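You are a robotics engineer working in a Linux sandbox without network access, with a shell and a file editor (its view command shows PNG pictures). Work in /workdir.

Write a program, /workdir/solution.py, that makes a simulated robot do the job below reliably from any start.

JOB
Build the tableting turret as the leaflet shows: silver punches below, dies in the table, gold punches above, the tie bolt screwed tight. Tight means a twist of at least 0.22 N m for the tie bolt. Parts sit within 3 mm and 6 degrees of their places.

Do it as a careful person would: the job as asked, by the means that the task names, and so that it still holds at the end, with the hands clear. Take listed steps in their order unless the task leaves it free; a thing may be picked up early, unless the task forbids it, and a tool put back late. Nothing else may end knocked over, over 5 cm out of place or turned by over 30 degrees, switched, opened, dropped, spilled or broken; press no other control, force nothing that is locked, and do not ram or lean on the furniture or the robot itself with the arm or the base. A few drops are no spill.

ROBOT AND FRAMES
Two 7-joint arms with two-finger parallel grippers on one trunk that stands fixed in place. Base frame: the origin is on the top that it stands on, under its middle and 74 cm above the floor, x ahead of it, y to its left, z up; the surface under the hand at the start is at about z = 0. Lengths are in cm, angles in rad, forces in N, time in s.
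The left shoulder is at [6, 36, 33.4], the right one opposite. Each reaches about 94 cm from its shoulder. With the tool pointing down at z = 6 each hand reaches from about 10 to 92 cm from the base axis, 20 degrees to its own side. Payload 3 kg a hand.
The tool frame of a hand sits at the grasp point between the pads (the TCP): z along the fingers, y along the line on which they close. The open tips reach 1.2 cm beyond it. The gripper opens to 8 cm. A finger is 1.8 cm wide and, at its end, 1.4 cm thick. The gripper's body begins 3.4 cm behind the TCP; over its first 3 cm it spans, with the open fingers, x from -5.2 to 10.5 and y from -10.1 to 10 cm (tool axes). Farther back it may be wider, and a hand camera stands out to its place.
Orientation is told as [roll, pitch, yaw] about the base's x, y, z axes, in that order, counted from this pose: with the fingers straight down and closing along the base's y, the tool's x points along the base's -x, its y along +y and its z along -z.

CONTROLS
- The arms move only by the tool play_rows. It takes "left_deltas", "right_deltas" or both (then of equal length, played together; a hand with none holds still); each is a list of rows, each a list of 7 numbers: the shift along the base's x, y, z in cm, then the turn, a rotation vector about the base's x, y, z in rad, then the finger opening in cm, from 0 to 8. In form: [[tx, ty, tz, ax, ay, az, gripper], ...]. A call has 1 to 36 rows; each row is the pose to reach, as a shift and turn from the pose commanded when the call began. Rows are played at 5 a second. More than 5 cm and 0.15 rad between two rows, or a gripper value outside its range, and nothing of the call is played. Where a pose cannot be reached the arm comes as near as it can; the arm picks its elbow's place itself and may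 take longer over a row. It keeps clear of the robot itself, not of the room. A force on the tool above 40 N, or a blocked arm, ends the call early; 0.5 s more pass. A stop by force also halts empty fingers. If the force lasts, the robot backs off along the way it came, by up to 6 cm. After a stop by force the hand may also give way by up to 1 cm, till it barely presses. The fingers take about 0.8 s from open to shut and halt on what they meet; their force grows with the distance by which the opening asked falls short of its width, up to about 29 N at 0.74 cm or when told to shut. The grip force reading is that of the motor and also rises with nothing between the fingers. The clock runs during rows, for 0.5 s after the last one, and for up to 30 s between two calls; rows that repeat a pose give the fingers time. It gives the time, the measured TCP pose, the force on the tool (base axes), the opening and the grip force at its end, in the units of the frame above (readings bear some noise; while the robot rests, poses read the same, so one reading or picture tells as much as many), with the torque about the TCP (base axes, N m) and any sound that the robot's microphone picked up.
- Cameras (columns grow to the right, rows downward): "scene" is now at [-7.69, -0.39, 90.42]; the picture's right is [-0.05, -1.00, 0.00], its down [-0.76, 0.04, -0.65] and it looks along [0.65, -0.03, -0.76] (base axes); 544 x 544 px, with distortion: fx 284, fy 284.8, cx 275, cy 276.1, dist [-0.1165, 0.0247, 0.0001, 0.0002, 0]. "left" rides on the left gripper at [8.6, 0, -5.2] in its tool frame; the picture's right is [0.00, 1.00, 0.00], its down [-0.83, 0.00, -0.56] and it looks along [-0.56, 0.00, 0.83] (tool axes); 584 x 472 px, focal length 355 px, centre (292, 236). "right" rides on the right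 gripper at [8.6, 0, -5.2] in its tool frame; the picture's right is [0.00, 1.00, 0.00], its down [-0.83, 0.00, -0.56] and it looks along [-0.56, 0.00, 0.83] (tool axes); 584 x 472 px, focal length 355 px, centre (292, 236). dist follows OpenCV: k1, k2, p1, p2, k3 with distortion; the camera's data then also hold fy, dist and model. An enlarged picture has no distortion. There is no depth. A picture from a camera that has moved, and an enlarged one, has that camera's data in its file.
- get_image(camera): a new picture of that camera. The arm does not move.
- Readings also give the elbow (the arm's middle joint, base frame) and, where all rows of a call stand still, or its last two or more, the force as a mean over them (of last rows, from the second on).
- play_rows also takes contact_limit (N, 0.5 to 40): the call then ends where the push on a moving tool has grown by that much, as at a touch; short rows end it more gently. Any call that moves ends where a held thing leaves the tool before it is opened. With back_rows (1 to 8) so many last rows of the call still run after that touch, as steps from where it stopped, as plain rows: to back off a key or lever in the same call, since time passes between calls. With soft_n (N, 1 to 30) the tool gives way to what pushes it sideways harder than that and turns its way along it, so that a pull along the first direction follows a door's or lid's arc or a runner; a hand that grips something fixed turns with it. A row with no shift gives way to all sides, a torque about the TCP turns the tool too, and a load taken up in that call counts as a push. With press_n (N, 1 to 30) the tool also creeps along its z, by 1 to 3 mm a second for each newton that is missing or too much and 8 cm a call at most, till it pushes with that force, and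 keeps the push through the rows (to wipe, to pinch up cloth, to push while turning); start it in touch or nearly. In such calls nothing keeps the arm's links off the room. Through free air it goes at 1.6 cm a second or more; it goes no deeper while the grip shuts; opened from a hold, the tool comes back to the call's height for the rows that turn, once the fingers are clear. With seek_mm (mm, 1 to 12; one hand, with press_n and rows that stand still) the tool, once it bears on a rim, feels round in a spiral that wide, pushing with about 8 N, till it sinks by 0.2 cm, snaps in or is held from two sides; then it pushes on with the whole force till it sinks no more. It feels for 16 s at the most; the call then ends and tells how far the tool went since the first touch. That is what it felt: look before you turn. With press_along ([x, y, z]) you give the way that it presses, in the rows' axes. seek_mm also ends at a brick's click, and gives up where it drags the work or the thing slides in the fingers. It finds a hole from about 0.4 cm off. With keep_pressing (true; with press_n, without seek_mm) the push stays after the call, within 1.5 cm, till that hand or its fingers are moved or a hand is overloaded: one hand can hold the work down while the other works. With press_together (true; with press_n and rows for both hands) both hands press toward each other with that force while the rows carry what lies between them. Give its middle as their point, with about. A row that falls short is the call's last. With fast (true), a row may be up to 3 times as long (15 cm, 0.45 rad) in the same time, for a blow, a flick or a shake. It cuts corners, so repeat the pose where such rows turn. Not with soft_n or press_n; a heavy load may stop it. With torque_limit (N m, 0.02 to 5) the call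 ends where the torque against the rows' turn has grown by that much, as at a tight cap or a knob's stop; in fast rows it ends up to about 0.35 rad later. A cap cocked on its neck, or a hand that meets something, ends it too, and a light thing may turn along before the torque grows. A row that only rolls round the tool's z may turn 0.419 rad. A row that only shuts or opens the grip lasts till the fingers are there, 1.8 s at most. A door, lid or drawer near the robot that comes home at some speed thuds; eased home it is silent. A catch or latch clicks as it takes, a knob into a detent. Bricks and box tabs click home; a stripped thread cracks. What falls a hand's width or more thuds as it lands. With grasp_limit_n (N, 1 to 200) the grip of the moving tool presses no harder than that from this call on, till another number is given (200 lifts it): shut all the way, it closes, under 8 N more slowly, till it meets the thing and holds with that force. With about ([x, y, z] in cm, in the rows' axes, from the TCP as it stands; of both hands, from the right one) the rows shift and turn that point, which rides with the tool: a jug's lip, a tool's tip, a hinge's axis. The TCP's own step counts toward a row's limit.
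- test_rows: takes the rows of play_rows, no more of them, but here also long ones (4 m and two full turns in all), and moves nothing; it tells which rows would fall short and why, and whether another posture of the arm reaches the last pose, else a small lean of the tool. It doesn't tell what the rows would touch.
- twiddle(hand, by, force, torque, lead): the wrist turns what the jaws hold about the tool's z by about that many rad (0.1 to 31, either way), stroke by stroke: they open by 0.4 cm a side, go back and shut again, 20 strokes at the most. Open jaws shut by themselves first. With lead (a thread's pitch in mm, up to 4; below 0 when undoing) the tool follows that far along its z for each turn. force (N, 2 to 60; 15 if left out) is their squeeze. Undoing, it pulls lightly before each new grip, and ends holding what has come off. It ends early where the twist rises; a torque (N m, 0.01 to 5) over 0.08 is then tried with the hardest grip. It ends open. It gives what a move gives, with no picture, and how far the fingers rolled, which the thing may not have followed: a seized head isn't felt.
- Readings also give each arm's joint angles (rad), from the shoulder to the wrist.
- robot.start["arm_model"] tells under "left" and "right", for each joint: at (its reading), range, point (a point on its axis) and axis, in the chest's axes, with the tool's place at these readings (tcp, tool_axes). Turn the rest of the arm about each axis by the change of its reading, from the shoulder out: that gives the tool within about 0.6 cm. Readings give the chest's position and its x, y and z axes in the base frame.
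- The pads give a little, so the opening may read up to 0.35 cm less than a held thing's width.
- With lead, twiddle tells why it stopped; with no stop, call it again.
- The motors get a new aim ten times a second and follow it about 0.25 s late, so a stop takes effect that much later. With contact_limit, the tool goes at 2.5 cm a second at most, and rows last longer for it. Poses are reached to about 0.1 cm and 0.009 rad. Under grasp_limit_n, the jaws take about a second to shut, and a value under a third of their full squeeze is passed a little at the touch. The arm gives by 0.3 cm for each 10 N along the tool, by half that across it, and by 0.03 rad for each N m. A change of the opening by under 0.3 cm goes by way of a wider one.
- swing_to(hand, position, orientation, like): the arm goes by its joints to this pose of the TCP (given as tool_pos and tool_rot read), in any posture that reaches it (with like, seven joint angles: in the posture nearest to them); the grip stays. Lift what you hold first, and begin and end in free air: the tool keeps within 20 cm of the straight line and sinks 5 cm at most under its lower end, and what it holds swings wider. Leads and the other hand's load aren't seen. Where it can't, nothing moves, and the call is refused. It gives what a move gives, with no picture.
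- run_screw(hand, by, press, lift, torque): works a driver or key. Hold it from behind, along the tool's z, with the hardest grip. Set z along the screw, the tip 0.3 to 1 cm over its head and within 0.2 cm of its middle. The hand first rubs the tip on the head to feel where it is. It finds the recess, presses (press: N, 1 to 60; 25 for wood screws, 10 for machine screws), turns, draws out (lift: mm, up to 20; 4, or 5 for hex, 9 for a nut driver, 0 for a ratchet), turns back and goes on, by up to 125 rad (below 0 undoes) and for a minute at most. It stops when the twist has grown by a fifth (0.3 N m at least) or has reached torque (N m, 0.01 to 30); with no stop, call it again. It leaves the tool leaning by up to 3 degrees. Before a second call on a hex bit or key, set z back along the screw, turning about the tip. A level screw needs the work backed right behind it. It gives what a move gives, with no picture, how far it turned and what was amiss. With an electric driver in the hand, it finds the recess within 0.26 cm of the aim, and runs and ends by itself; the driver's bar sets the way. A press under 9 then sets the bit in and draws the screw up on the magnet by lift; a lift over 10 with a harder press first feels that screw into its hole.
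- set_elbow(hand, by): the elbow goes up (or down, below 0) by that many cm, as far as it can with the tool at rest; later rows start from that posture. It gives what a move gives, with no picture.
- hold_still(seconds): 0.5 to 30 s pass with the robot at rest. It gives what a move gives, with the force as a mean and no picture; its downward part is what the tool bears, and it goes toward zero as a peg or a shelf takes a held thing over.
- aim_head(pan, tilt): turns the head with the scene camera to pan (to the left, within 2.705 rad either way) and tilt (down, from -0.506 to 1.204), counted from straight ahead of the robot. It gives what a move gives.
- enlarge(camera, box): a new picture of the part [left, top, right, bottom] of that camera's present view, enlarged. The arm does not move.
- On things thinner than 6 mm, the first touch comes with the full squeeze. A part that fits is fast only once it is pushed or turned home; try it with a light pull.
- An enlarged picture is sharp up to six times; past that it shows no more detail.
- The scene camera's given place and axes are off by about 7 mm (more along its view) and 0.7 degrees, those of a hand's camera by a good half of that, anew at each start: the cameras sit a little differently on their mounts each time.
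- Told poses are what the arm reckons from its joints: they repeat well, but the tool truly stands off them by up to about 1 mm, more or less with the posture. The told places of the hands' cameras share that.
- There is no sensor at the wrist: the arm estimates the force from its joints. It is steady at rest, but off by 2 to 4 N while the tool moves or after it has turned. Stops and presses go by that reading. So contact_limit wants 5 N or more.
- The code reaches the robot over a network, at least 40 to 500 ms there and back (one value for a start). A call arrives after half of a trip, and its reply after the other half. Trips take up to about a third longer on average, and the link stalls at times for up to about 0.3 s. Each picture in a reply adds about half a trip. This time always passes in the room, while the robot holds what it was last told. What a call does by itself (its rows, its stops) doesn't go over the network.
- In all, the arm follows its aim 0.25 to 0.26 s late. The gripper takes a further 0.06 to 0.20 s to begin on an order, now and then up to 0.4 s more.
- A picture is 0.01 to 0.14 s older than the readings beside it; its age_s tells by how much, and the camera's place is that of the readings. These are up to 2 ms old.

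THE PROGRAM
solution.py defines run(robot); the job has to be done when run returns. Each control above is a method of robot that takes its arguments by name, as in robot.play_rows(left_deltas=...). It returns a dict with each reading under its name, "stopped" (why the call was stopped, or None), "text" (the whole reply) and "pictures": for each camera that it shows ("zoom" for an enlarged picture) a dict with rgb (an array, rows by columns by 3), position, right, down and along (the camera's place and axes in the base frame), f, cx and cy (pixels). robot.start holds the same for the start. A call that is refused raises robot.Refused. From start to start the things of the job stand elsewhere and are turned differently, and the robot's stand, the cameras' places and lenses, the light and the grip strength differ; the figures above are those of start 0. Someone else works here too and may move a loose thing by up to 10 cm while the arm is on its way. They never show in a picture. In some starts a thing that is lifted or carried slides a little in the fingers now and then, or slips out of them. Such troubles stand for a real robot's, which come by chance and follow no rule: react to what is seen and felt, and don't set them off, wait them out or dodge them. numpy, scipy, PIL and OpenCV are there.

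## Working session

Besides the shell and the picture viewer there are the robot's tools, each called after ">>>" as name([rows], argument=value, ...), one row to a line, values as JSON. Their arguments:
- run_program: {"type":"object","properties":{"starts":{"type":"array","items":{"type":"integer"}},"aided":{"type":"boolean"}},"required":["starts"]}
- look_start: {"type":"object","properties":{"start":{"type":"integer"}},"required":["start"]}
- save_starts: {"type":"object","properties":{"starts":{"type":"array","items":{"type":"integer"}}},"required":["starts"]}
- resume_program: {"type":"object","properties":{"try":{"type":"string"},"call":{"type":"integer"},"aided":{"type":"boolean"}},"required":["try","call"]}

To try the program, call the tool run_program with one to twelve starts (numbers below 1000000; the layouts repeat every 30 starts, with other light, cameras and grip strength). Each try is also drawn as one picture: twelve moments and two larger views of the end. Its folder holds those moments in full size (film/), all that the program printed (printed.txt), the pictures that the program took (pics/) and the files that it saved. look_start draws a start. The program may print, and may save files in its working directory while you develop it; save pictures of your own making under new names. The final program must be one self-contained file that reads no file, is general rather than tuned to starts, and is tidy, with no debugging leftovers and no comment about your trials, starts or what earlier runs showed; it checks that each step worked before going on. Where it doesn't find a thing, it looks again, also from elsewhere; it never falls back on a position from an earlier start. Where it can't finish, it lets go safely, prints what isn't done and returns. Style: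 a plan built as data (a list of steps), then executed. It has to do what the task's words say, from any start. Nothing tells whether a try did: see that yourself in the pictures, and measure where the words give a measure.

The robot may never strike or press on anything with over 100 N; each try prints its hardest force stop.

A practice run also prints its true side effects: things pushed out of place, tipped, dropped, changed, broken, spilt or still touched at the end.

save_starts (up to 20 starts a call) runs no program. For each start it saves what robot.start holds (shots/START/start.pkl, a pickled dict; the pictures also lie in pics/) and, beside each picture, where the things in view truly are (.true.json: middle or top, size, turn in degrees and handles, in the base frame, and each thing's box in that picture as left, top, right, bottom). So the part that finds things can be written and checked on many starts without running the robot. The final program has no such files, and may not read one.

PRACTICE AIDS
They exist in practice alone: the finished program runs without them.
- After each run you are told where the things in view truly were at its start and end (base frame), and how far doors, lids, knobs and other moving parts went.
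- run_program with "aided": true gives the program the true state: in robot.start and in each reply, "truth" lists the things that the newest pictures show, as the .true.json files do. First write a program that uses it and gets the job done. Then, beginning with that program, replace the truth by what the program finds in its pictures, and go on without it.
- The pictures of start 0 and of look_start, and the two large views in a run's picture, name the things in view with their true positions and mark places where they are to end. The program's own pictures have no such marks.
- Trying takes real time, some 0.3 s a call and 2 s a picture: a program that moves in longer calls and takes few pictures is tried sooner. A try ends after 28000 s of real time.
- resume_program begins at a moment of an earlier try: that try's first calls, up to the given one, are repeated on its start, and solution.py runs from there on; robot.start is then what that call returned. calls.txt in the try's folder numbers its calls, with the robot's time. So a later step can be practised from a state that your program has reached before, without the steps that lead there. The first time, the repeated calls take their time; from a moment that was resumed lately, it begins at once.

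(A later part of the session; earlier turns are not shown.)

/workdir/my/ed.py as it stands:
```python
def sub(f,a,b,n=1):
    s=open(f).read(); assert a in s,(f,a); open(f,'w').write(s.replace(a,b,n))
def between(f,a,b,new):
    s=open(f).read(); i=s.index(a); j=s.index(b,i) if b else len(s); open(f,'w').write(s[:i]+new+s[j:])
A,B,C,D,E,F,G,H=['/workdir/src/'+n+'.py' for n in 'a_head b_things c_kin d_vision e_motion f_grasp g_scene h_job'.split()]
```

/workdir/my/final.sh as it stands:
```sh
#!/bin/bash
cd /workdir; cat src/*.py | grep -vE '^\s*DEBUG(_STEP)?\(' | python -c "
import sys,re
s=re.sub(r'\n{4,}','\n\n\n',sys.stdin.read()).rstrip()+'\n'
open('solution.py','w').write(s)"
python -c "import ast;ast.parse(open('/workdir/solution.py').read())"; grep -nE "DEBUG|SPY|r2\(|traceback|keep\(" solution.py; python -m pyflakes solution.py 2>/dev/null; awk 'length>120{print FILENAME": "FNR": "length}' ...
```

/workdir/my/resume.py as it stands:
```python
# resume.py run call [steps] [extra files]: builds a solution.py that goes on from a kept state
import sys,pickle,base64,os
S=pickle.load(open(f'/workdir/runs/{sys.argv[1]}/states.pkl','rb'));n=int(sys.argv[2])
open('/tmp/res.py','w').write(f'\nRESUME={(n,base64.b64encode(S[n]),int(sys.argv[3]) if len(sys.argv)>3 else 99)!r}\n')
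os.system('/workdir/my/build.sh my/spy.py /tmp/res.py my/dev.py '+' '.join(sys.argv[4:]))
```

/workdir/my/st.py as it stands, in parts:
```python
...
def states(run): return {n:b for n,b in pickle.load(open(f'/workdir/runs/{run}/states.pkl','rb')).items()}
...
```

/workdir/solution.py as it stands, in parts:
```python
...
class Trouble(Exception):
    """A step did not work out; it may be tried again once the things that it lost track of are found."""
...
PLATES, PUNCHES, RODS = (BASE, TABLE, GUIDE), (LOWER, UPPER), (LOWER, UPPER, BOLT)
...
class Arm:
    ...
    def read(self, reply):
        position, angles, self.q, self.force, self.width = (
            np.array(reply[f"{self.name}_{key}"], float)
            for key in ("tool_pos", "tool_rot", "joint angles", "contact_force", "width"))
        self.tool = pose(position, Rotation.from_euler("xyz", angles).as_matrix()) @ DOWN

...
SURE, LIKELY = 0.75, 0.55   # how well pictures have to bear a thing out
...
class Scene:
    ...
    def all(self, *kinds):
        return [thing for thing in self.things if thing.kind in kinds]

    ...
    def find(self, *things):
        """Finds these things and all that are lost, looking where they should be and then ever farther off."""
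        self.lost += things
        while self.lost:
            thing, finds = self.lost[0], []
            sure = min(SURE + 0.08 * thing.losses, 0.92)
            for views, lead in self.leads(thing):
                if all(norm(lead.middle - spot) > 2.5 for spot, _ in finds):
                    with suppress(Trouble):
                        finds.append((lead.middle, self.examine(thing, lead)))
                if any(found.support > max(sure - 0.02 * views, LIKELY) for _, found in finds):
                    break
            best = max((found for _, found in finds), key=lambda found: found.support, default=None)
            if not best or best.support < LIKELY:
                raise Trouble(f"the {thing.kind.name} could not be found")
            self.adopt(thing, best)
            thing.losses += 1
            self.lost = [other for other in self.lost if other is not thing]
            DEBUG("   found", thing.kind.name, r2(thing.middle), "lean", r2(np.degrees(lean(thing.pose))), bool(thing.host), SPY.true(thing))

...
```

```bash
cd /workdir; cat src/e_motion.py; awk '$1>="[130" ' runs/040_start39/debug.txt | grep -E "^\[1[3-6][0-9] " | cut -c1-200
```

```text
# ---------------------------------------------------------------- moving

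HAND_MARGIN, ARM_MARGIN, SWING_MARGIN, OTHER_ARM_MARGIN = 0.3, 0.6, 3.0, 4.5
SWIVELS = (0.0, 0.3, -0.35, 0.6, -0.7, 0.85, 1.1)
SIDESTEPS = np.array([pose((out * np.cos(a), out * np.sin(a), rise)) @ turn(spin * Z)
                      for out, rise, spin in ((1, 3, 0), (3, 2, 0), (3, 7, 0), (8, 4, 0), (5, 9, 0.4), (5, 9, -0.4))
                      for a in around(6)])
JOINT_WEIGHTS = np.array([3, 3, 2, 2, 1, 1, 0.5])


def gaps(centres, radii, things):
    """The room round each ball, to the bench and to these things, as far as it matters."""
    radii = np.broadcast_to(radii, centres.shape[:-1])
    room = np.minimum(centres[..., 2] - radii, SWING_MARGIN)
    for thing in things:
        near = norm(centres - thing.middle, axis=-1) - radii < thing.kind.size + SWING_MARGIN
        if near.any():
            room[near] = np.minimum(room[near], thing.distance(centres[near]) - radii[near])
    return room


def hand_balls(opening, load=None, hold=None):
    """Balls in the tool frame for the hand, and for a thing of the kind load that it holds so."""
    balls = [finger_balls(opening), HAND_BALLS + [0, 0, 0, HAND_MARGIN]]
    if load:
        balls.append(np.c_[apply(inv(hold.tool), load.balls[:, :3]), load.balls[:, 3]])
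    return np.vstack(balls)


def hand_room(tools, balls, things):
    return gaps(apply(tools, balls[:, :3]), balls[:, 3], things).min(-1)


class Arm:
    """One arm with its hand and camera."""

    def __init__(self, name, robot, things):
        self.name, self.robot, self.things = name, robot, things
        self.kinematics = Kinematics(robot.start["arm_model"][name], robot.start["chest position"])
        self.side = self.kinematics.side
        self.other = None
        self.held, self.hold = None, None       # the thing in the hand, and the hold that was chosen for it
        self.grip = None                        # the tool's very pose in that thing's frame
        self.shunned = []                       # postures that the arm refused, or in which it met something
        self.read(robot.start)
        self.aim, self.opening = self.tool, 8.0
        self.lens = Lens(robot.start["pictures"][name], self.tool)
        self.parking = self.kinematics.solve([pose((40, 52 * self.side, 45)) @ DOWN])[0][0]

    def read(self, reply):
        position, angles, self.q, self.force, self.width = (
            np.array(reply[f"{self.name}_{key}"], float)
            for key in ("tool_pos", "tool_rot", "joint angles", "contact_force", "width"))
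        self.tool = pose(position, Rotation.from_euler("xyz", angles).as_matrix()) @ DOWN

    def call(self, control, **arguments):
        try:
            reply = getattr(self.robot, control)(**arguments)
        except self.robot.Refused as refusal:
            self.shunned += [arguments["like"]] if "like" in arguments else []
            raise Trouble(f"the {self.name} arm refused: {refusal}") from None
        self.read(reply)
        self.other.read(reply)
        if self.held:
            thing, before = self.held, self.held.middle
            thing.pose = self.tool @ inv(self.grip)
            if self.width < min(self.hold.width - 0.5, 0.7 * self.hold.width):
                self.held, thing.pose = None, pose((0.6 * before + 0.4 * thing.middle) * [1, 1, 0])
                raise Trouble(f"the {thing.kind.name} slipped out of the {self.name} hand", thing)
        return reply

    @property
    def parked(self):
        return norm((self.tool - self.kinematics.tool(self.parking[None])[0])[:3, 3]) < 1

    @property
    def waiting(self):
        """The posture in which this arm stands while the other one moves."""
        return self.q if self.held else self.parking

    # -- where there is room

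    def obstacles(self, *but):
        return [thing for thing in self.things if thing is not self.held and thing not in but]

    def balls(self):
        return hand_balls(max(self.opening, self.width), self.held and self.held.kind, self.hold)

    def arm_room(self, q, things, other_q):
        """The room round the links in these postures: to the things, the other arm and the arm itself."""
        hand = apply(self.kinematics.tool(q), [(0, 0, 0), (0, 7, -7), (0, -7, -7), (7, 0, -7), (-3, 0, -13)])
        centres = np.concatenate([self.kinematics.balls(q), hand], axis=1)
        radii = np.r_[ARM_BALLS[:, 4], np.full(hand.shape[1], 5.0)]
        room = gaps(centres[:, OUTER:len(ARM_BALLS)], ARM_BALLS[OUTER:, 4] + ARM_MARGIN, things).min(1)
        other = np.r_[self.other.kinematics.balls(other_q[None])[0, 1::2],
                      apply(self.other.kinematics.tool(other_q[None])[0], [(0, 6, -5), (0, -6, -5)])]
        apart = norm(centres[:, OUTER:, None] - other, axis=-1).min(2) - radii[OUTER:] - 6 - OTHER_ARM_MARGIN
        folded = norm(hand[:, :, None] - centres[:, None, :OUTER + 1], axis=-1).min(2) - 13.5
        return np.minimum(room, np.minimum(apart.min(1), folded.min(1)))

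    def hides(self, point, ways):
        """Whether the arm or its hand stands in each of these directions from a point."""
        centres = np.r_[apply(self.tool, HAND_BALLS[:, :3]), self.kinematics.balls(self.q[None])[0]] - point
        radii = np.r_[HAND_BALLS[:, 3], ARM_BALLS[:, 4]] + 1
        return (norm(centres, axis=1) ** 2 - (ways @ centres.T).clip(0) ** 2 < radii ** 2).any(1)

    def aversion(self, q):
        """A cost for postures like those that went wrong; what went wrong twice is ruled out."""
        cost = 4 * np.exp(-(norm(q[..., None, :] - np.reshape(self.shunned, (-1, 7)), axis=-1) / 0.4) ** 2).sum(-1)
        return np.where(cost < 5, cost, np.inf)

    def rate(self, paths, things):
        """For runs of tool poses (runs x poses x 4 x 4): what each costs the arm, and its postures."""
        count, length = paths.shape[:2]
        costs, postures = np.full(count, np.inf), np.zeros((count, length, 7))
        wrists = paths[..., :3, 3] - 21 * paths[..., :3, 2] - self.kinematics.shoulder
        for swivel in SWIVELS:
            runs = np.flatnonzero((costs > abs(swivel)) & (norm(wrists, axis=-1).max(1) < 81))
            if not len(runs):
                break
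            q = np.zeros((len(runs), 0, 7))
            for k in range(length):
                step, ok = self.kinematics.solve(paths[runs, k], swivel, q[:, -1] if k else None)
                if k:
                    ok &= np.abs(step - q[:, -1]).max(1, initial=0) < 0.9
                runs, q = runs[ok], np.concatenate([q, step[:, None]], axis=1)[ok]
            room = self.arm_room(q.reshape(-1, 7), things, self.other.waiting).reshape(-1, length).min(1)
            cost = abs(swivel) + (self.kinematics.strain(q) + self.aversion(q)).max(1) + tightness(room, 3)
            cost[room <= 0] = np.inf
            better = cost < costs[runs]
            costs[runs[better]], postures[runs[better]] = cost[better], q[better]
        return costs, postures

    def rate_poses(self, tools):
        """What it costs to bring the empty hand to each of these poses, and the postures."""
        free = hand_room(tools, hand_balls(8), self.things) > 1.5
        costs, postures = np.full(len(tools), np.inf), np.zeros((len(tools), 1, 7))
        costs[free], postures[free] = self.rate(tools[free, None], self.things)
        return costs + self.effort(postures[:, 0]), postures[:, 0]

    def effort(self, postures):
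        return 0.08 * norm((postures - self.q) * JOINT_WEIGHTS, axis=-1) + (0 if self.other.parked else 0.3)

    # -- going places

    def room(self, q):
        things = self.obstacles()
        return np.minimum(hand_room(self.kinematics.tool(q), self.balls(), things),
                          self.arm_room(q, things, self.other.q))

    def swing_is_free(self, start, end, slope):
        """Whether the way between two postures is free, with a margin that grows from both its ends."""
        q = np.linspace(start, end, int(6 + 25 * np.abs(end - start).max()))
        tools = self.kinematics.tool(q)
        tips = norm(tools[:, 2, :3] - unit(np.linspace(*tools[[0, -1], 2, :3], len(q))), axis=1)
        if self.held and (tips > np.clip((q[:, 3] - STRETCHED) / 4, 0.025, 0.2)).any():
            return False                        # a load stays level, the more so on a stretched arm
        room, aversion = self.room(q), self.aversion(q)
        if aversion.max() > aversion[[0, -1]].max() + 2:
            return False
        gone = np.r_[0, np.cumsum(norm(np.diff(tools[:, :3, 3], axis=0), axis=1))]
        needed = np.minimum(min(room[0], 0) + slope * gone, min(room[-1], 0) + slope * (gone[-1] - gone))
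        inside = np.abs(tools[:, 1, 3]).max() < BENCH[1, 1] + (0 if self.held else 12)
        return inside and bool((room >= np.minimum(needed, 8 * slope) - 1e-6).all())

    def vias(self, goal):
        """Free postures above and beside the direct way to the goal posture, none of which tips a load."""
        shares = np.linspace(0, 1, 7)[:, None]
        postures = self.q + shares * (goal - self.q)
        tools, found = self.kinematics.tool(postures), []
        for q, tool, up in zip(postures, tools, unit((1 - shares) * tools[0, 2, :3] + shares * tools[-1, 2, :3])):
            level = pose(tool[:3, 3], (turn(np.cross(tool[:3, :3] @ up, Z)) @ tool)[:3, :3])
            outward = unit((tool[:3, 3] - self.kinematics.shoulder) * [1, 1, 0])
            vias = [pose(rise * Z + out * (0.4 * rise + 3) * outward) @ level
                    for rise in (2, 7, 14, 23, 35) for out in (-1, 0, 1)]
            vias.append(pose(self.kinematics.shoulder + 45 * outward + 14 * Z, level[:3, :3]))
            found.append(self.kinematics.solve(vias, self.kinematics.swivel(q), q))
        for q, tool in zip(postures[[0, -1]], tools[[0, -1]]):
            vias = pose(tool[:3, 3]) @ SIDESTEPS @ pose(axes=tool[:3, :3])
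            found.append(self.kinematics.solve(vias, self.kinematics.swivel(q), q))
        if not self.held:
            aloft = [pose((x, y * self.side, 48)) @ DOWN for x in (35, 58) for y in (5, 36)]
            found.append(self.kinematics.solve(aloft))
        return np.vstack([q[ok] for q, ok in found])

    def route(self, goal):
        """Postures that lead to the goal posture through free air, or None."""
        vias = self.vias(goal)
        for slope in (0.3, 0.12, 0.02):
            nodes = np.vstack([self.q, goal, vias[(self.room(vias) > 4 * slope) & (self.aversion(vias) < 1)]])
            lengths = norm((nodes[:, None] - nodes) * JOINT_WEIGHTS, axis=-1) + 0.5
            free = set()
            while True:
                before = csgraph.dijkstra(lengths, indices=0, return_predecessors=True)[1]
                if before[1] < 0:
                    break
                way = [1]
                while way[0]:
                    way.insert(0, before[way[0]])
                for a, b in set(zip(way, way[1:])) - free:
                    if not self.swing_is_free(nodes[a], nodes[b], slope):
                        lengths[a, b] = lengths[b, a] = np.inf
                        break
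                    free.add((a, b))
                else:
                    return nodes[way[1:]]
        return None

    def swing(self, goal):
        """Goes by the joints to a posture, in as many pieces as keep the tool near its straight way."""
        way = self.kinematics.tool(np.linspace(self.q, goal, 9))
        bow = way[:, :3, 3] - np.linspace(way[0, :3, 3], way[-1, :3, 3], 9)
        if norm(bow, axis=1).max() > 14 or bow[:, 2].min() < -3 or np.abs(goal - self.q).max() > 2.6:
            self.swing((self.q + goal) / 2)
            return self.swing(goal)
        reply = self.call("swing_to", hand=self.name, position=way[-1, :3, 3].tolist(),
                          orientation=roll_pitch_yaw(way[-1] @ DOWN), like=goal.tolist())
        self.arrive(way[-1], reply)
        if reply["stopped"]:
            self.shunned.append(self.q)
            raise Trouble(f"the {self.name} arm was stopped on its way: {reply['stopped']}")

    def travel(self, goal):
        if np.abs(goal - self.q).max() < 0.005:
            return
        if goal is not self.parking and not self.other.held:
            self.other.park()
        way = self.route(goal)
        if way is None:
            raise Trouble(f"there is no free way for the {self.name} arm")
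        for posture in way:
            self.swing(posture)

    def park(self):
        if not self.parked:
            self.travel(self.parking)

    def arrive(self, goal, reply):
        """Notes the pose from which the next rows count, and tells whether the goal was reached."""
        reached = not reply["stopped"] and norm((goal - self.tool)[:3, 3]) < 0.4 + 0.03 * norm(self.force)
        self.aim = goal if reached else self.tool
        return reached

    def line(self, goal, speed=10.0, **options):
        """Moves the tool straight to a pose at so many cm a second, and tells whether it got there."""
        move = np.r_[(goal - self.aim)[:3, 3], rotvec(goal @ inv(self.aim))]
        count = int(np.clip(np.ceil(max(5 * norm(move[:3]) / speed, 10 * norm(move[3:]))), 1, 36))
        rows = [[*(move * k / count).tolist(), self.opening] for k in range(1, count + 1)]
        return self.arrive(goal, self.call("play_rows", **{f"{self.name}_deltas": rows}, **options))

    def stay(self, count, **options):
        return self.call("play_rows", **{f"{self.name}_deltas": [[0.0] * 6 + [self.opening]] * count}, **options)

    def fingers(self, opening):
        self.opening = float(np.clip(opening, 0, 8))
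        self.stay(2)

    def picture(self):
        return Picture(self.robot.get_image(camera=self.name)["pictures"][self.name], self.lens, self.width)


def tightness(room, weight):
    return weight * np.exp(-1.5 * np.maximum(room, 0))


[131 326s cpu160]    host 0.88 0.97 moved [0.03, -0.01, -0.0] ('off', [-0.07, 0.01, -0.03], 'tilt', 0, 'yaw', np.float64(-0.1))
[131 326s cpu160]    rest lower punch 0.93 moved [-0.03, -0.0, -0.01] ('off', [0.02, -0.03, -0.03], 'tilt', 0)
[131 326s cpu160] STEP fit lower punch 4 of 4 
[131 326s cpu161] take lower punch [54.5, -25.6, 7.5] right cost 0.68 w 1.1 tilt 0
[133 331s cpu161]    seen 0.95 moved [-0.03, 0.07, -0.0] ('off', [-0.09, 0.09, -0.03], 'tilt', 0)
[136 336s cpu162]    shut 1.09 err [0.01, 0.01, 0.03] F [1.2, -0.6, 1.2]
[137 338s cpu162]    put [69.5, -3.2, 1.2] cost 0.4
[138 339s cpu162] FAULT drop lower punch 0.04 [55.5, -24.7, 11.2]
[141 344s cpu162]    host 0.57 0.92 moved [-0.02, 0.0, -0.0] ('off', [-0.09, 0.01, -0.03], 'tilt', 0, 'yaw', np.float64(-0.2))
[141 344s cpu163]    held ('off', [-0.01, 0.07, 1.66], 'tilt', 0) grip 1.14 0.72 0.12 w 1.04
[144 351s cpu163]    lowered; left 1.62 err [0.06, 0.05] F [0.0, -0.2, -3.9]
[145 368s cpu163]     # play_rows ['the right tool went since the first touch: [-0.07, 0.01, -0.02]']
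[146 370s cpu163]    lowered; left 1.61 err [-0.05, 0.01] F [-0.5, -0.1, -0.7]
[147 387s cpu163]     # play_rows ['the right tool went since the first touch: [-0.09, 0.03, -0.01]']
[148 388s cpu163]    lowered; left 1.58 err [-0.05, 0.0] F [1.2, 0.3, 0.3]
[148 388s cpu163]  
[148 388s cpu163] TROUBLE the lower punch did not go in 
[149 390s cpu163]    put [48.7, 32.0, 0.0] cost 1.29
[152 395s cpu164]    held ('off', [-0.17, 0.01, 1.6], 'tilt', 1) grip 1.04 0.76 0.17 w 1.04
[152 395s cpu164]    put [48.7, 32.0, 0.0] cost 0.47
[154 400s cpu165]    held ('off', [-0.06, -0.08, 0.61], 'tilt', 0) grip 0.55 0.94 0.06 w 1.04
[156 404s cpu165]    lowered; left 0.66 err [0.01, 0.05] F [-1.3, -1.6, -1.1]
[159 407s cpu165]    seen 0.95 moved [-0.05, 0.12, -0.0] ('off', [-0.08, 0.02, -0.03], 'tilt', 0)
[159 407s cpu171] STEP fit lower punch 4 of 4 
[159 407s cpu173] take lower punch [48.6, 32.1, 6.7] right cost 0.9 w 1.1 tilt 15
[161 417s cpu173]    seen 0.9 moved [-0.02, 0.07, -0.0] ('off', [-0.1, 0.09, -0.03], 'tilt', 0)
[164 423s cpu173]    shut 1.09 err [-0.0, 0.01, 0.01] F [-0.1, 0.6, 0.1]
[165 424s cpu173]    put [69.5, -3.2, 1.2] cost 0.35
[166 427s cpu173]     # swing_to ['stopped (right hand): the held thing left the tool; the commanded pose is now the measured one']
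[166 427s cpu173]  
[166 427s cpu173] TROUBLE the lower punch slipped out of the right hand 
```

```bash
cd /workdir; export OMP_NUM_THREADS=1 OPENBLAS_NUM_THREADS=1; python - <<'E'
exec(open('my/ed.py').read())
sub(G,'''            if not best or best.support < LIKELY:
                raise Trouble(f"the {thing.kind.name} could not be found")
''','''            if not best or best.support < LIKELY:       # it may have knocked a loose rod away and taken its place
                loose = [rod for rod in self.all(*RODS) if not rod.host]
                raise Trouble(f"the {thing.kind.name} could not be found", *loose)
''')
import pickle
print(sorted(pickle.load(open('runs/040_start39/states.pkl','rb'))))
E
cat my/dev.py; cat my/build.sh; python my/resume.py 040_start39 294 2; tail -5 solution.py | cut -c1-200
```

```text
[0, 40, 51, 60, 68, 102, 117, 131, 148, 159, 166, 294, 399, 489, 494, 609, 611, 757, 762, 886, 890]


def run(robot,real=run):
    R=Spy(robot)
    try:
        if 'RESUME' in globals():
            global PLAN
            R.n=RESUME[0]; job,what=restore(base64.b64decode(RESUME[1])); PLAN=PLAN[:[s.what for s in PLAN].index(what)+RESUME[2]]
            DEBUG("calibrated",0,[(a.lens.error * [1, 1, 1, 100, 100, 100, 100]).round(2).tolist() for a in job.arms])
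            Job.__init__=lambda s,r:s.__dict__.update(job.__dict__)
        real(R)
    except SystemExit as e: print('EXIT',e)
    finally: R.save()
#!/bin/bash
cd /workdir; cat src/*.py "$@" > solution.py; python -c "import ast;ast.parse(open('solution.py').read())"
            DEBUG("calibrated",0,[(a.lens.error * [1, 1, 1, 100, 100, 100, 100]).round(2).tolist() for a in job.arms])
            Job.__init__=lambda s,r:s.__dict__.update(job.__dict__)
        real(R)
    except SystemExit as e: print('EXIT',e)
    finally: R.save()
```

```bash
cd /workdir; python my/resume.py 040_start39 166 2
```

```text
(no output)
```

>>> resume_program(try="040_start39", call=166, aided=true)

```text
start 39: the program ran to its end; ended at 2245 s after 449 calls; force stops 0; side effects: none; picture: runs/041_start39/film.png
truly, at the start (base frame, cm): turret base middle [82.5, -1.5, 6.6], turned -18.0 degrees; die table middle [75.5, -19.5, 3.9], turned 99.0 degrees; punch guide middle [78.8, 23.2, 2.2], turned 110.0 degrees; lower punch middle [54.6, -25.6, 7.5], turned 66.0 degrees; ring die middle [54.9, -35.3, 1.1], turned 27.0 degrees; upper punch middle [58.1, -1.7, 7.5], turned 86.0 degrees; lower punch middle [56.8, -20.6, 7.5], turned 66.0 degrees; ring die middle [77.4, -37.7, 1.5], turned 64.0 degrees; upper punch middle [58.6, 3.8, 7.5], turned 86.0 degrees; lower punch middle [59.1, -15.6, 7.5], turned 66.0 degrees; ring die middle [60.6, -41.0, 1.1], turned 72.0 degrees; upper punch middle [59.0, 9.2, 7.5], turned 86.0 degrees; lower punch middle [61.4, -10.6, 7.5], turned 66.0 degrees; ring die middle [88.0, -25.6, 1.1], turned 24.0 degrees; upper punch middle [59.4, 14.7, 7.5], turned 86.0 degrees; tie bolt middle [68.1, 40.1, 1.2], turned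 77.0 degrees
truly, at the end (base frame, cm): turret base middle [73.2, -4.3, 6.6], turned -17.0 degrees; die table middle [75.5, -19.5, 3.9], turned 99.0 degrees; punch guide middle [78.8, 23.2, 2.2], turned 110.0 degrees; lower punch middle [69.5, -3.2, 7.9], turned 18.0 degrees; ring die middle [54.9, -35.3, 1.1], turned 27.0 degrees; upper punch middle [58.1, -1.7, 7.5], turned 86.0 degrees; lower punch middle [72.0, -7.9, 7.9], turned 71.0 degrees; ring die middle [77.4, -37.7, 1.5], turned 64.0 degrees; upper punch middle [58.6, 3.8, 7.5], turned 86.0 degrees; lower punch middle [76.7, -5.5, 7.9], turned -10.0 degrees; ring die middle [60.6, -41.0, 1.1], turned 72.0 degrees; upper punch middle [59.0, 9.2, 7.5], turned 86.0 degrees; lower punch middle [74.3, -0.7, 7.9], turned 87.0 degrees; ring die middle [88.0, -25.6, 1.1], turned 24.0 degrees; upper punch middle [59.4, 14.7, 7.5], turned 86.0 degrees; tie bolt middle [69.8, 51.1, 1.2], turned -54.0 degrees
fit lower punch 4 of 4: the lower punch is not where it should be
find the parts: the lower punch could not be found
The turret is built.
```

```bash
cd /workdir; grep -E "found|TROUBLE" runs/041_start39/debug.txt | cut -c1-200; my/final.sh; cp solution.py /tmp/solution_042.py
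```

```text
[292 982s cpu354]    found lower punch [60.81, -12.94, 9.37] lean 22.7 False ('off', [-11.19, -5.04, 1.47], 'tilt', 0)
[295 1019s cpu363] TROUBLE the lower punch is not where it should be 
[418 1538s cpu668] TROUBLE the lower punch could not be found 
[563 2103s cpu988]    found lower punch [70.82, 39.41, 1.08] lean 91.78 False ('off', [-0.08, 0.01, -0.02], 'tilt', 92)
[578 2163s cpu1013]    found tie bolt [69.71, 51.06, 1.2] lean 83.3 False ('off', [-0.09, -0.04, -0.0], 'tilt', 83)
  2237  14622 116202 solution.py
```

>>> run_program(starts=[102,103,104,105,106,107,108,109,110,111])

```text
start 102: the program ran to its end; ended at 799 s after 317 calls; force stops 0; side effects: none; picture: runs/042_start102/film.png
truly, at the start (base frame, cm): turret base middle [76.2, -1.5, 6.6], turned 97.0 degrees; die table middle [73.0, -19.7, 3.9], turned 107.0 degrees; punch guide middle [84.5, 14.2, 2.2], turned 93.0 degrees; lower punch middle [59.6, -25.1, 7.5], turned 93.0 degrees; ring die middle [72.2, -35.7, 1.5], turned -97.0 degrees; upper punch middle [62.7, 5.7, 7.5], turned 93.0 degrees; lower punch middle [59.4, -19.6, 7.5], turned 93.0 degrees; ring die middle [82.4, -47.6, 1.1], turned -31.0 degrees; upper punch middle [62.4, 11.2, 7.5], turned 93.0 degrees; lower punch middle [59.1, -14.2, 7.5], turned 93.0 degrees; ring die middle [57.9, -42.7, 1.1], turned 77.0 degrees; upper punch middle [62.1, 16.6, 7.5], turned 93.0 degrees; lower punch middle [58.8, -8.7, 7.5], turned 93.0 degrees; ring die middle [86.8, -28.1, 1.1], turned -120.0 degrees; upper punch middle [61.8, 22.1, 7.5], turned 93.0 degrees; tie bolt middle [52.4, 27.5, 1.2], turned 159.0 degrees
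truly, at the end (base frame, cm): turret base middle [72.8, -3.2, 6.6], turned 99.0 degrees; die table middle [72.7, -3.2, 16.3], turned 99.0 degrees; punch guide middle [72.7, -3.2, 21.6], turned 99.0 degrees; lower punch middle [69.0, -3.8, 7.9], turned 157.0 degrees; ring die middle [76.5, -2.6, 14.3], turned -74.0 degrees; upper punch middle [72.1, 0.6, 21.2], turned 99.0 degrees; lower punch middle [73.3, -6.9, 7.9], turned 129.0 degrees; ring die middle [72.2, 0.6, 14.3], turned 38.0 degrees; upper punch middle [73.3, -7.0, 21.2], turned 100.0 degrees; lower punch middle [76.5, -2.7, 7.9], turned 40.0 degrees; upper punch middle [76.5, -2.6, 21.2], turned 40.0 degrees; lower punch middle [72.2, 0.6, 7.9], turned 131.0 degrees; upper punch middle [69.0, -3.8, 21.2], turned 99.0 degrees; tie bolt middle [72.8, -3.2, 19.3], turned -93.0 degrees
The turret is built.

start 103: the program ran to its end; ended at 781 s after 324 calls; force stops 0; side effects: none; picture: runs/042_start103/film.png
truly, at the start (base frame, cm): turret base middle [26.0, -2.9, 6.6], turned -95.0 degrees; die table middle [25.0, 14.5, 3.9], turned -78.0 degrees; punch guide middle [19.3, -23.5, 2.2], turned 117.0 degrees; lower punch middle [43.6, 25.4, 7.5], turned -90.0 degrees; ring die middle [11.1, -3.0, 1.1], turned -158.0 degrees; upper punch middle [45.3, 1.1, 7.5], turned -94.0 degrees; lower punch middle [43.6, 19.9, 7.5], turned -90.0 degrees; ring die middle [12.2, 15.1, 1.1], turned 137.0 degrees; upper punch middle [44.9, -4.4, 7.5], turned -94.0 degrees; lower punch middle [43.6, 14.4, 7.5], turned -90.0 degrees; ring die middle [14.0, 23.0, 1.1], turned 12.0 degrees; upper punch middle [44.5, -9.8, 7.5], turned -94.0 degrees; lower punch middle [43.5, 8.9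, 7.5], turned -90.0 degrees; ring die middle [39.9, 38.2, 1.1], turned 122.0 degrees; upper punch middle [44.1, -15.3, 7.5], turned -94.0 degrees; tie bolt middle [40.0, -32.9, 1.2], turned -174.0 degrees
truly, at the end (base frame, cm): turret base middle [26.0, -2.9, 6.6], turned -95.0 degrees; die table middle [26.0, -2.9, 16.3], turned -96.0 degrees; punch guide middle [26.0, -2.9, 21.6], turned 84.0 degrees; lower punch middle [22.2, -2.6, 7.9], turned -172.0 degrees; upper punch middle [29.7, -3.3, 21.2], turned -152.0 degrees; lower punch middle [26.4, 0.9, 7.9], turned -126.0 degrees; ring die middle [26.4, 0.9, 14.3], turned -154.0 degrees; upper punch middle [22.2, -2.6, 21.2], turned -170.0 degrees; ring die middle [22.2, -2.6, 14.3], turned -168.0 degrees; upper punch middle [25.6, -6.7, 21.2], turned -110.0 degrees; upper punch middle [26.4, 0.8, 21.2], turned -82.0 degrees; tie bolt middle [26.0, -2.9, 19.3], turned -171.0 degrees
The turret is built.

start 104: the program ran to its end; ended at 962 s after 353 calls; force stops 0; side effects: none; picture: runs/042_start104/film.png
truly, at the start (base frame, cm): turret base middle [19.0, -1.0, 6.6], turned 140.0 degrees; die table middle [19.1, 18.3, 3.9], turned -89.0 degrees; punch guide middle [24.6, -19.6, 2.2], turned 102.0 degrees; lower punch middle [39.6, 35.5, 7.5], turned -93.0 degrees; ring die middle [7.4, 23.0, 1.1], turned 82.0 degrees; upper punch middle [39.1, 0.3, 7.5], turned -92.0 degrees; lower punch middle [39.3, 30.1, 7.5], turned -93.0 degrees; ring die middle [47.5, 24.9, 1.1], turned -108.0 degrees; upper punch middle [38.9, -5.2, 7.5], turned -92.0 degrees; lower punch middle [39.0, 24.6, 7.5], turned -93.0 degrees; ring die middle [40.1, 47.0, 1.1], turned 91.0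 degrees; upper punch middle [38.7, -10.7, 7.5], turned -92.0 degrees; lower punch middle [38.6, 19.1, 7.5], turned -93.0 degrees; ring die middle [57.5, 25.6, 1.1], turned 134.0 degrees; upper punch middle [38.6, -16.2, 7.5], turned -92.0 degrees; tie bolt middle [38.6, -38.3, 1.2], turned -114.0 degrees
truly, at the end (base frame, cm): turret base middle [19.0, -1.0, 6.6], turned 140.0 degrees; die table middle [18.9, -1.1, 16.2], turned 50.0 degrees; punch guide middle [18.9, -1.1, 21.6], turned 140.0 degrees; lower punch middle [16.1, 1.4, 7.9], turned -128.0 degrees; ring die middle [16.1, 1.4, 14.3], turned 165.0 degrees; upper punch middle [21.4, 1.8, 21.2], turned -117.0 degrees; lower punch middle [16.5, -4.0, 7.9], turned -52.0 degrees; upper punch middle [21.8, -3.5, 21.2], turned -49.0 degrees; upper punch middle [16.5, -4.0, 21.2], turned -147.0 degrees; ring die middle [16.5, -4.0, 14.3], turned -71.0 degrees; upper punch middle [16.0, 1.4, 21.2], turned -55.0 degrees; tie bolt middle [19.0, -1.0, 19.3], turned -149.0 degrees
The turret is built.

start 105: the program ran to its end; ended at 1228 s after 464 calls; force stops 0; side effects: none; picture: runs/042_start105/film.png
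truly, at the start (base frame, cm): turret base middle [78.3, -3.2, 6.6], turned 94.0 degrees; die table middle [79.8, -19.2, 3.9], turned 83.0 degrees; punch guide middle [78.8, 15.8, 2.2], turned 167.0 degrees; lower punch middle [62.2, -33.3, 7.5], turned 98.0 degrees; ring die middle [51.5, -37.6, 1.1], turned 69.0 degrees; upper punch middle [54.6, 6.9, 7.5], turned 69.0 degrees; lower punch middle [61.4, -27.8, 7.5], turned 98.0 degrees; ring die middle [61.8, -50.0, 1.1], turned -151.0 degrees; upper punch middle [56.6, 12.0, 7.5], turned 69.0 degrees; lower punch middle [60.7, -22.4, 7.5], turned 98.0 degrees; ring die middle [78.0, -47.7, 1.1], turned -57.0 degrees; upper punch middle [58.5, 17.1, 7.5], turned 69.0 degrees; lower punch middle [59.9, -16.9, 7.5], turned 98.0 degrees; ring die middle [52.1, -28.1, 1.1], turned 3.0 degrees; upper punch middle [60.5, 22.3, 7.5], turned 69.0 degrees; tie bolt middle [60.4, -5.2, 1.2], turned -49.0 degrees
truly, at the end (base frame, cm): turret base middle [73.5, -5.2, 6.6], turned 92.0 degrees; die table middle [79.6, -14.7, 5.6], turned 84.0 degrees; punch guide middle [78.8, 15.8, 2.2], turned 167.0 degrees; lower punch middle [69.7, -5.3, 7.9], turned 139.0 degrees; ring die middle [51.5, -37.6, 1.1], turned 69.0 degrees; upper punch middle [54.6, 6.9, 7.5], turned 69.0 degrees; lower punch middle [73.7, -9.0, 7.9], turned 169.0 degrees; ring die middle [61.8, -50.0, 1.1], turned -151.0 degrees; upper punch middle [56.6, 12.0, 7.5], turned 69.0 degrees; lower punch middle [77.4, -5.0, 7.9], turned 121.0 degrees; ring die middle [78.0, -47.7, 1.1], turned -57.0 degrees; upper punch middle [58.5, 17.1, 7.5], turned 69.0 degrees; lower punch middle [73.4, -1.4, 7.9], turned 149.0 degrees; ring die middle [52.1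, -28.1, 1.1], turned 3.0 degrees; upper punch middle [60.5, 22.3, 7.5], turned 69.0 degrees; tie bolt middle [60.4, -5.2, 1.2], turned -49.0 degrees
fit lower punch 3 of 4: the lower punch slipped out of the right hand
fit the die table: the die table slipped out of the right hand
find the parts: the die table could not be found
find the parts: the die table could not be found
find the parts: the die table could not be found
find the parts: the die table could not be found
find the parts: the die table could not be found
find the parts: the die table could not be found
Not done: find the parts; fit the die table; check the die table over the punches; fit ring die 1 of 4; fit ring die 2 of 4; fit ring die 3 of 4; fit ring die 4 of 4; check the dies; fit the punch guide; fit the tie bolt; screw the tie bolt tight; fit upper punch 1 of 4; fit upper punch 2 of 4; fit upper punch 3 of 4; fit upper punch 4 of 4; check the upper punches

start 106: the program ran to its end; ended at 773 s after 329 calls; force stops 0; side effects: none; picture: runs/042_start106/film.png
truly, at the start (base frame, cm): turret base middle [75.8, 1.9, 6.6], turned -147.0 degrees; die table middle [88.3, -17.6, 3.9], turned 18.0 degrees; punch guide middle [73.8, 22.0, 2.2], turned -14.0 degrees; lower punch middle [58.0, -32.2, 7.5], turned 92.0 degrees; ring die middle [61.2, -42.4, 1.1], turned -11.0 degrees; upper punch middle [59.7, 4.8, 7.5], turned 89.0 degrees; lower punch middle [57.8, -26.7, 7.5], turned 92.0 degrees; ring die middle [57.4, -5.2, 1.1], turned 97.0 degrees; upper punch middle [59.8, 10.3, 7.5], turned 89.0 degrees; lower punch middle [57.6, -21.2, 7.5], turned 92.0 degrees; ring die middle [89.2, -43.0, 1.1], turned 48.0 degrees; upper punch middle [59.8, 15.8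, 7.5], turned 89.0 degrees; lower punch middle [57.4, -15.7, 7.5], turned 92.0 degrees; ring die middle [92.9, -37.3, 1.1], turned -111.0 degrees; upper punch middle [59.9, 21.3, 7.5], turned 89.0 degrees; tie bolt middle [49.5, 25.5, 1.2], turned -177.0 degrees
truly, at the end (base frame, cm): turret base middle [72.3, 3.2, 6.6], turned -149.0 degrees; die table middle [72.3, 3.2, 16.2], turned 31.0 degrees; punch guide middle [72.4, 3.2, 21.6], turned -61.0 degrees; lower punch middle [69.1, 1.2, 7.9], turned 106.0 degrees; upper punch middle [75.7, 5.1, 21.2], turned 164.0 degrees; lower punch middle [70.4, 6.5, 7.9], turned 104.0 degrees; ring die middle [75.6, 5.1, 14.3], turned 114.0 degrees; upper punch middle [69.0, 1.3, 21.2], turned 152.0 degrees; ring die middle [70.5, 6.5, 14.3], turned 19.0 degrees; upper punch middle [74.2, -0.1, 21.2], turned 163.0 degrees; lower punch middle [75.6, 5.1, 7.9], turned 74.0 degrees; ring die middle [69.0, 1.3, 14.3], turned -94.0 degrees; upper punch middle [70.5, 6.5, 21.2], turned 39.0 degrees; tie bolt middle [72.3, 3.2, 19.3], turned -46.0 degrees
The turret is built.

start 107: the program ran to its end; ended at 1269 s after 518 calls; force stops 0; side effects: none; picture: runs/042_start107/film.png
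truly, at the start (base frame, cm): turret base middle [16.2, -8.9, 6.6], turned 77.0 degrees; die table middle [19.0, 9.5, 3.9], turned 169.0 degrees; punch guide middle [26.6, -26.9, 2.2], turned -24.0 degrees; lower punch middle [38.2, 19.1, 7.5], turned -93.0 degrees; ring die middle [53.3, 28.3, 1.1], turned 109.0 degrees; upper punch middle [40.7, -12.5, 7.5], turned -93.0 degrees; lower punch middle [37.9, 13.7, 7.5], turned -93.0 degrees; ring die middle [45.1, 4.9, 1.1], turned 85.0 degrees; upper punch middle [40.4, -18.0, 7.5], turned -93.0 degrees; lower punch middle [37.7, 8.2, 7.5], turned -93.0 degrees; ring die middle [37.8, 34.0, 1.1], turned 161.0 degrees; upper punch middle [40.1, -23.5, 7.5], turned -93.0 degrees; lower punch middle [37.4, 2.7, 7.5], turned -93.0 degrees; ring die middle [31.3, 39.8, 1.1], turned -51.0 degrees; upper punch middle [39.7, -29.0, 7.5], turned -93.0 degrees; tie bolt middle [30.2, -8.2, 1.2], turned -70.0 degrees
truly, at the end (base frame, cm): turret base middle [16.2, -8.9, 6.6], turned 77.0 degrees; die table middle [16.2, -8.9, 16.3], turned -103.0 degrees; punch guide middle [26.6, -26.9, 2.2], turned -24.0 degrees; lower punch middle [12.5, -8.1, 7.9], turned -56.0 degrees; ring die middle [17.0, -5.2, 14.3], turned 66.0 degrees; upper punch middle [40.7, -12.5, 7.5], turned -93.0 degrees; ring die middle [19.9, -9.7, 14.3], turned -47.0 degrees; upper punch middle [40.4, -18.0, 7.5], turned -93.0 degrees; ring die middle [12.5, -8.0, 14.3], turned -65.0 degrees; upper punch middle [40.1, -23.5, 7.5], turned -93.0 degrees; ring die middle [50.7, 36.3, 1.1], turned 100.0 degrees; upper punch middle [39.7, -29.0, 7.5], turned -93.0 degrees; tie bolt middle [30.2, -8.2, 1.2], turned -70.0 degrees
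fit ring die 4 of 4: the ring die slipped out of the left hand
fit ring die 4 of 4: the ring die slipped out of the left hand
fit ring die 4 of 4: the ring die slipped out of the left hand
fit ring die 4 of 4: the ring die slipped out of the left hand
fit ring die 4 of 4: no ring die can be taken to its seat
fit ring die 4 of 4: the ring die slipped out of the left hand
Not done: fit ring die 4 of 4; check the dies; fit the punch guide; fit the tie bolt; screw the tie bolt tight; fit upper punch 1 of 4; fit upper punch 2 of 4; fit upper punch 3 of 4; fit upper punch 4 of 4; check the upper punches

start 108: the program ran to its end; ended at 796 s after 340 calls; force stops 0; side effects: none; picture: runs/042_start108/film.png
truly, at the start (base frame, cm): turret base middle [76.2, 0.1, 6.6], turned 76.0 degrees; die table middle [76.3, -18.8, 3.9], turned 102.0 degrees; punch guide middle [85.0, 23.0, 2.2], turned 103.0 degrees; lower punch middle [62.5, -33.1, 7.5], turned 92.0 degrees; ring die middle [91.5, -29.1, 1.1], turned -41.0 degrees; upper punch middle [54.1, -3.7, 7.5], turned 79.0 degrees; lower punch middle [62.3, -27.6, 7.5], turned 92.0 degrees; ring die middle [52.9, -32.1, 1.1], turned 59.0 degrees; upper punch middle [55.1, 1.7, 7.5], turned 79.0 degrees; lower punch middle [62.1, -22.1, 7.5], turned 92.0 degrees; ring die middle [88.9, -7.9, 1.1], turned 73.0 degrees; upper punch middle [56.2, 7.1, 7.5], turned 79.0 degrees; lower punch middle [62.0, -16.6, 7.5], turned 92.0 degrees; ring die middle [70.2, -34.3, 1.5], turned 60.0 degrees; upper punch middle [57.2, 12.5, 7.5], turned 79.0 degrees; tie bolt middle [52.1, 33.1, 1.2], turned -161.0 degrees
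truly, at the end (base frame, cm): turret base middle [71.7, 2.1, 6.6], turned 74.0 degrees; die table middle [71.7, 2.1, 16.3], turned 164.0 degrees; punch guide middle [71.7, 2.1, 21.6], turned 74.0 degrees; lower punch middle [68.1, 3.2, 7.9], turned 163.0 degrees; ring die middle [70.7, -1.5, 14.3], turned 62.0 degrees; upper punch middle [75.4, 1.1, 21.2], turned -5.0 degrees; lower punch middle [70.7, -1.6, 7.9], turned 103.0 degrees; upper punch middle [70.7, -1.5, 21.2], turned 93.0 degrees; lower punch middle [72.8, 5.8, 7.9], turned 44.0 degrees; ring die middle [68.1, 3.1, 14.3], turned -10.0 degrees; upper punch middle [72.7, 5.7, 21.2], turned 48.0 degrees; upper punch middle [68.1, 3.1, 21.2], turned 109.0 degrees; tie bolt middle [71.7, 2.1, 19.3], turned -6.0 degrees
fit upper punch 1 of 4: the upper punch slipped out of the left hand
The turret is built.

start 109: the program ran to its end; ended at 886 s after 328 calls; force stops 0; side effects: none; picture: runs/042_start109/film.png
truly, at the start (base frame, cm): turret base middle [25.9, 4.8, 6.6], turned -91.0 degrees; die table middle [18.6, 20.1, 3.9], turned 2.0 degrees; punch guide middle [17.6, -16.1, 2.2], turned 43.0 degrees; lower punch middle [42.9, 22.0, 7.5], turned -90.0 degrees; ring die middle [38.2, 36.7, 1.1], turned 8.0 degrees; upper punch middle [33.5, -9.3, 7.5], turned -79.0 degrees; lower punch middle [42.9, 16.5, 7.5], turned -90.0 degrees; ring die middle [26.4, 33.3, 1.5], turned 78.0 degrees; upper punch middle [34.5, -14.7, 7.5], turned -79.0 degrees; lower punch middle [42.9, 11.0, 7.5], turned -90.0 degrees; ring die middle [4.4, 19.9, 1.1], turned -13.0 degrees; upper punch middle [35.6, -20.1, 7.5], turned -79.0 degrees; lower punch middle [42.9, 5.5,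 7.5], turned -90.0 degrees; ring die middle [46.6, 37.4, 1.1], turned 19.0 degrees; upper punch middle [36.7, -25.5, 7.5], turned -79.0 degrees; tie bolt middle [46.6, -25.4, 1.2], turned 12.0 degrees
truly, at the end (base frame, cm): turret base middle [25.9, 4.8, 6.6], turned -91.0 degrees; die table middle [25.9, 4.7, 16.3], turned 178.0 degrees; punch guide middle [25.9, 4.7, 21.6], turned 178.0 degrees; lower punch middle [22.1, 4.8, 7.9], turned -34.0 degrees; upper punch middle [29.7, 4.6, 21.2], turned -13.0 degrees; lower punch middle [26.0, 8.5, 7.9], turned -78.0 degrees; ring die middle [26.0, 8.5, 14.3], turned 166.0 degrees; upper punch middle [26.0, 8.5, 21.2], turned -104.0 degrees; ring die middle [22.1, 4.8, 14.3], turned -88.0 degrees; upper punch middle [25.8, 0.9, 21.2], turned -80.0 degrees; upper punch middle [22.1, 4.8, 21.2], turned -125.0 degrees; tie bolt middle [25.9, 4.8, 19.3], turned -124.0 degrees
The turret is built.

start 110: the program ran to its end; ended at 900 s after 345 calls; force stops 0; side effects: none; picture: runs/042_start110/film.png
truly, at the start (base frame, cm): turret base middle [86.5, -1.2, 6.6], turned 85.0 degrees; die table middle [73.9, -17.6, 3.9], turned 93.0 degrees; punch guide middle [75.2, 18.9, 2.2], turned 167.0 degrees; lower punch middle [59.0, -25.8, 7.5], turned 86.0 degrees; ring die middle [87.0, -21.3, 1.1], turned -95.0 degrees; upper punch middle [57.4, 0.0, 7.5], turned 92.0 degrees; lower punch middle [59.4, -20.3, 7.5], turned 86.0 degrees; ring die middle [74.8, 3.8, 1.1], turned -159.0 degrees; upper punch middle [57.2, 5.5, 7.5], turned 92.0 degrees; lower punch middle [59.8, -14.8, 7.5], turned 86.0 degrees; ring die middle [65.7, -50.4, 1.1], turned 119.0 degrees; upper punch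 middle [57.1, 11.0, 7.5], turned 92.0 degrees; lower punch middle [60.2, -9.4, 7.5], turned 86.0 degrees; ring die middle [71.2, -37.7, 1.5], turned 179.0 degrees; upper punch middle [56.9, 16.5, 7.5], turned 92.0 degrees; tie bolt middle [56.1, 33.7, 1.2], turned -60.0 degrees
truly, at the end (base frame, cm): turret base middle [74.4, -6.2, 6.6], turned 83.0 degrees; die table middle [74.3, -6.2, 16.2], turned 82.0 degrees; punch guide middle [74.3, -6.1, 21.6], turned 82.0 degrees; lower punch middle [73.9, -9.9, 7.9], turned 97.0 degrees; ring die middle [73.9, -9.9, 14.3], turned -26.0 degrees; upper punch middle [70.6, -5.6, 21.2], turned 55.0 degrees; lower punch middle [78.1, -6.6, 7.9], turned 112.0 degrees; upper punch middle [78.1, -6.6, 21.2], turned -168.0 degrees; lower punch middle [74.8, -2.5, 7.9], turned 68.0 degrees; ring die middle [74.8, -2.4, 14.3], turned 143.0 degrees; upper punch middle [73.8, -9.9, 21.2], turned 67.0 degrees; lower punch middle [70.6, -5.7, 7.9], turned 117.0 degrees; ring die middle [78.1, -6.6, 14.3], turned -162.0 degrees; upper punch middle [74.8, -2.4, 21.2], turned 64.0 degrees; tie bolt middle [74.4, -6.2, 19.3], turned -73.0 degrees
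The turret is built.

start 111: the program ran to its end; ended at 773 s after 320 calls; force stops 0; side effects: none; picture: runs/042_start111/film.png
truly, at the start (base frame, cm): turret base middle [76.8, -1.3, 6.6], turned -166.0 degrees; die table middle [80.0, -19.8, 3.9], turned -97.0 degrees; punch guide middle [87.3, 17.5, 2.2], turned 71.0 degrees; lower punch middle [60.5, -28.3, 7.5], turned 86.0 degrees; ring die middle [93.8, -31.4, 1.1], turned 141.0 degrees; upper punch middle [62.5, -2.0, 7.5], turned 102.0 degrees; lower punch middle [60.9, -22.8, 7.5], turned 86.0 degrees; ring die middle [53.4, -13.2, 1.1], turned 103.0 degrees; upper punch middle [61.4, 3.4, 7.5], turned 102.0 degrees; lower punch middle [61.2, -17.3, 7.5], turned 86.0 degrees; ring die middle [59.8, -42.7, 1.1], turned -166.0 degrees; upper punch middle [60.2, 8.8, 7.5], turned 102.0 degrees; lower punch middle [61.6, -11.8, 7.5], turned 86.0 degrees; ring die middle [51.7, -32.6, 1.1], turned -122.0 degrees; upper punch middle [59.1, 14.2, 7.5], turned 102.0 degrees; tie bolt middle [62.4, 33.8, 1.2], turned -159.0 degrees
truly, at the end (base frame, cm): turret base middle [74.8, -5.2, 6.6], turned -164.0 degrees; die table middle [74.8, -5.2, 16.2], turned -73.0 degrees; punch guide middle [74.8, -5.1, 21.6], turned 16.0 degrees; lower punch middle [71.2, -6.2, 7.9], turned 88.0 degrees; upper punch middle [71.2, -6.2, 21.2], turned 99.0 degrees; lower punch middle [78.5, -4.1, 7.9], turned 120.0 degrees; upper punch middle [78.5, -4.1, 21.2], turned -151.0 degrees; lower punch middle [73.8, -1.5, 7.9], turned 135.0 degrees; upper punch middle [73.7, -1.5, 21.2], turned 83.0 degrees; lower punch middle [75.9, -8.8, 7.9], turned 166.0 degrees; ring die middle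 [75.9, -8.8, 14.3], turned 150.0 degrees; upper punch middle [75.9, -8.7, 21.2], turned 96.0 degrees; tie bolt middle [74.8, -5.2, 19.3], turned 56.0 degrees
The turret is built.
```

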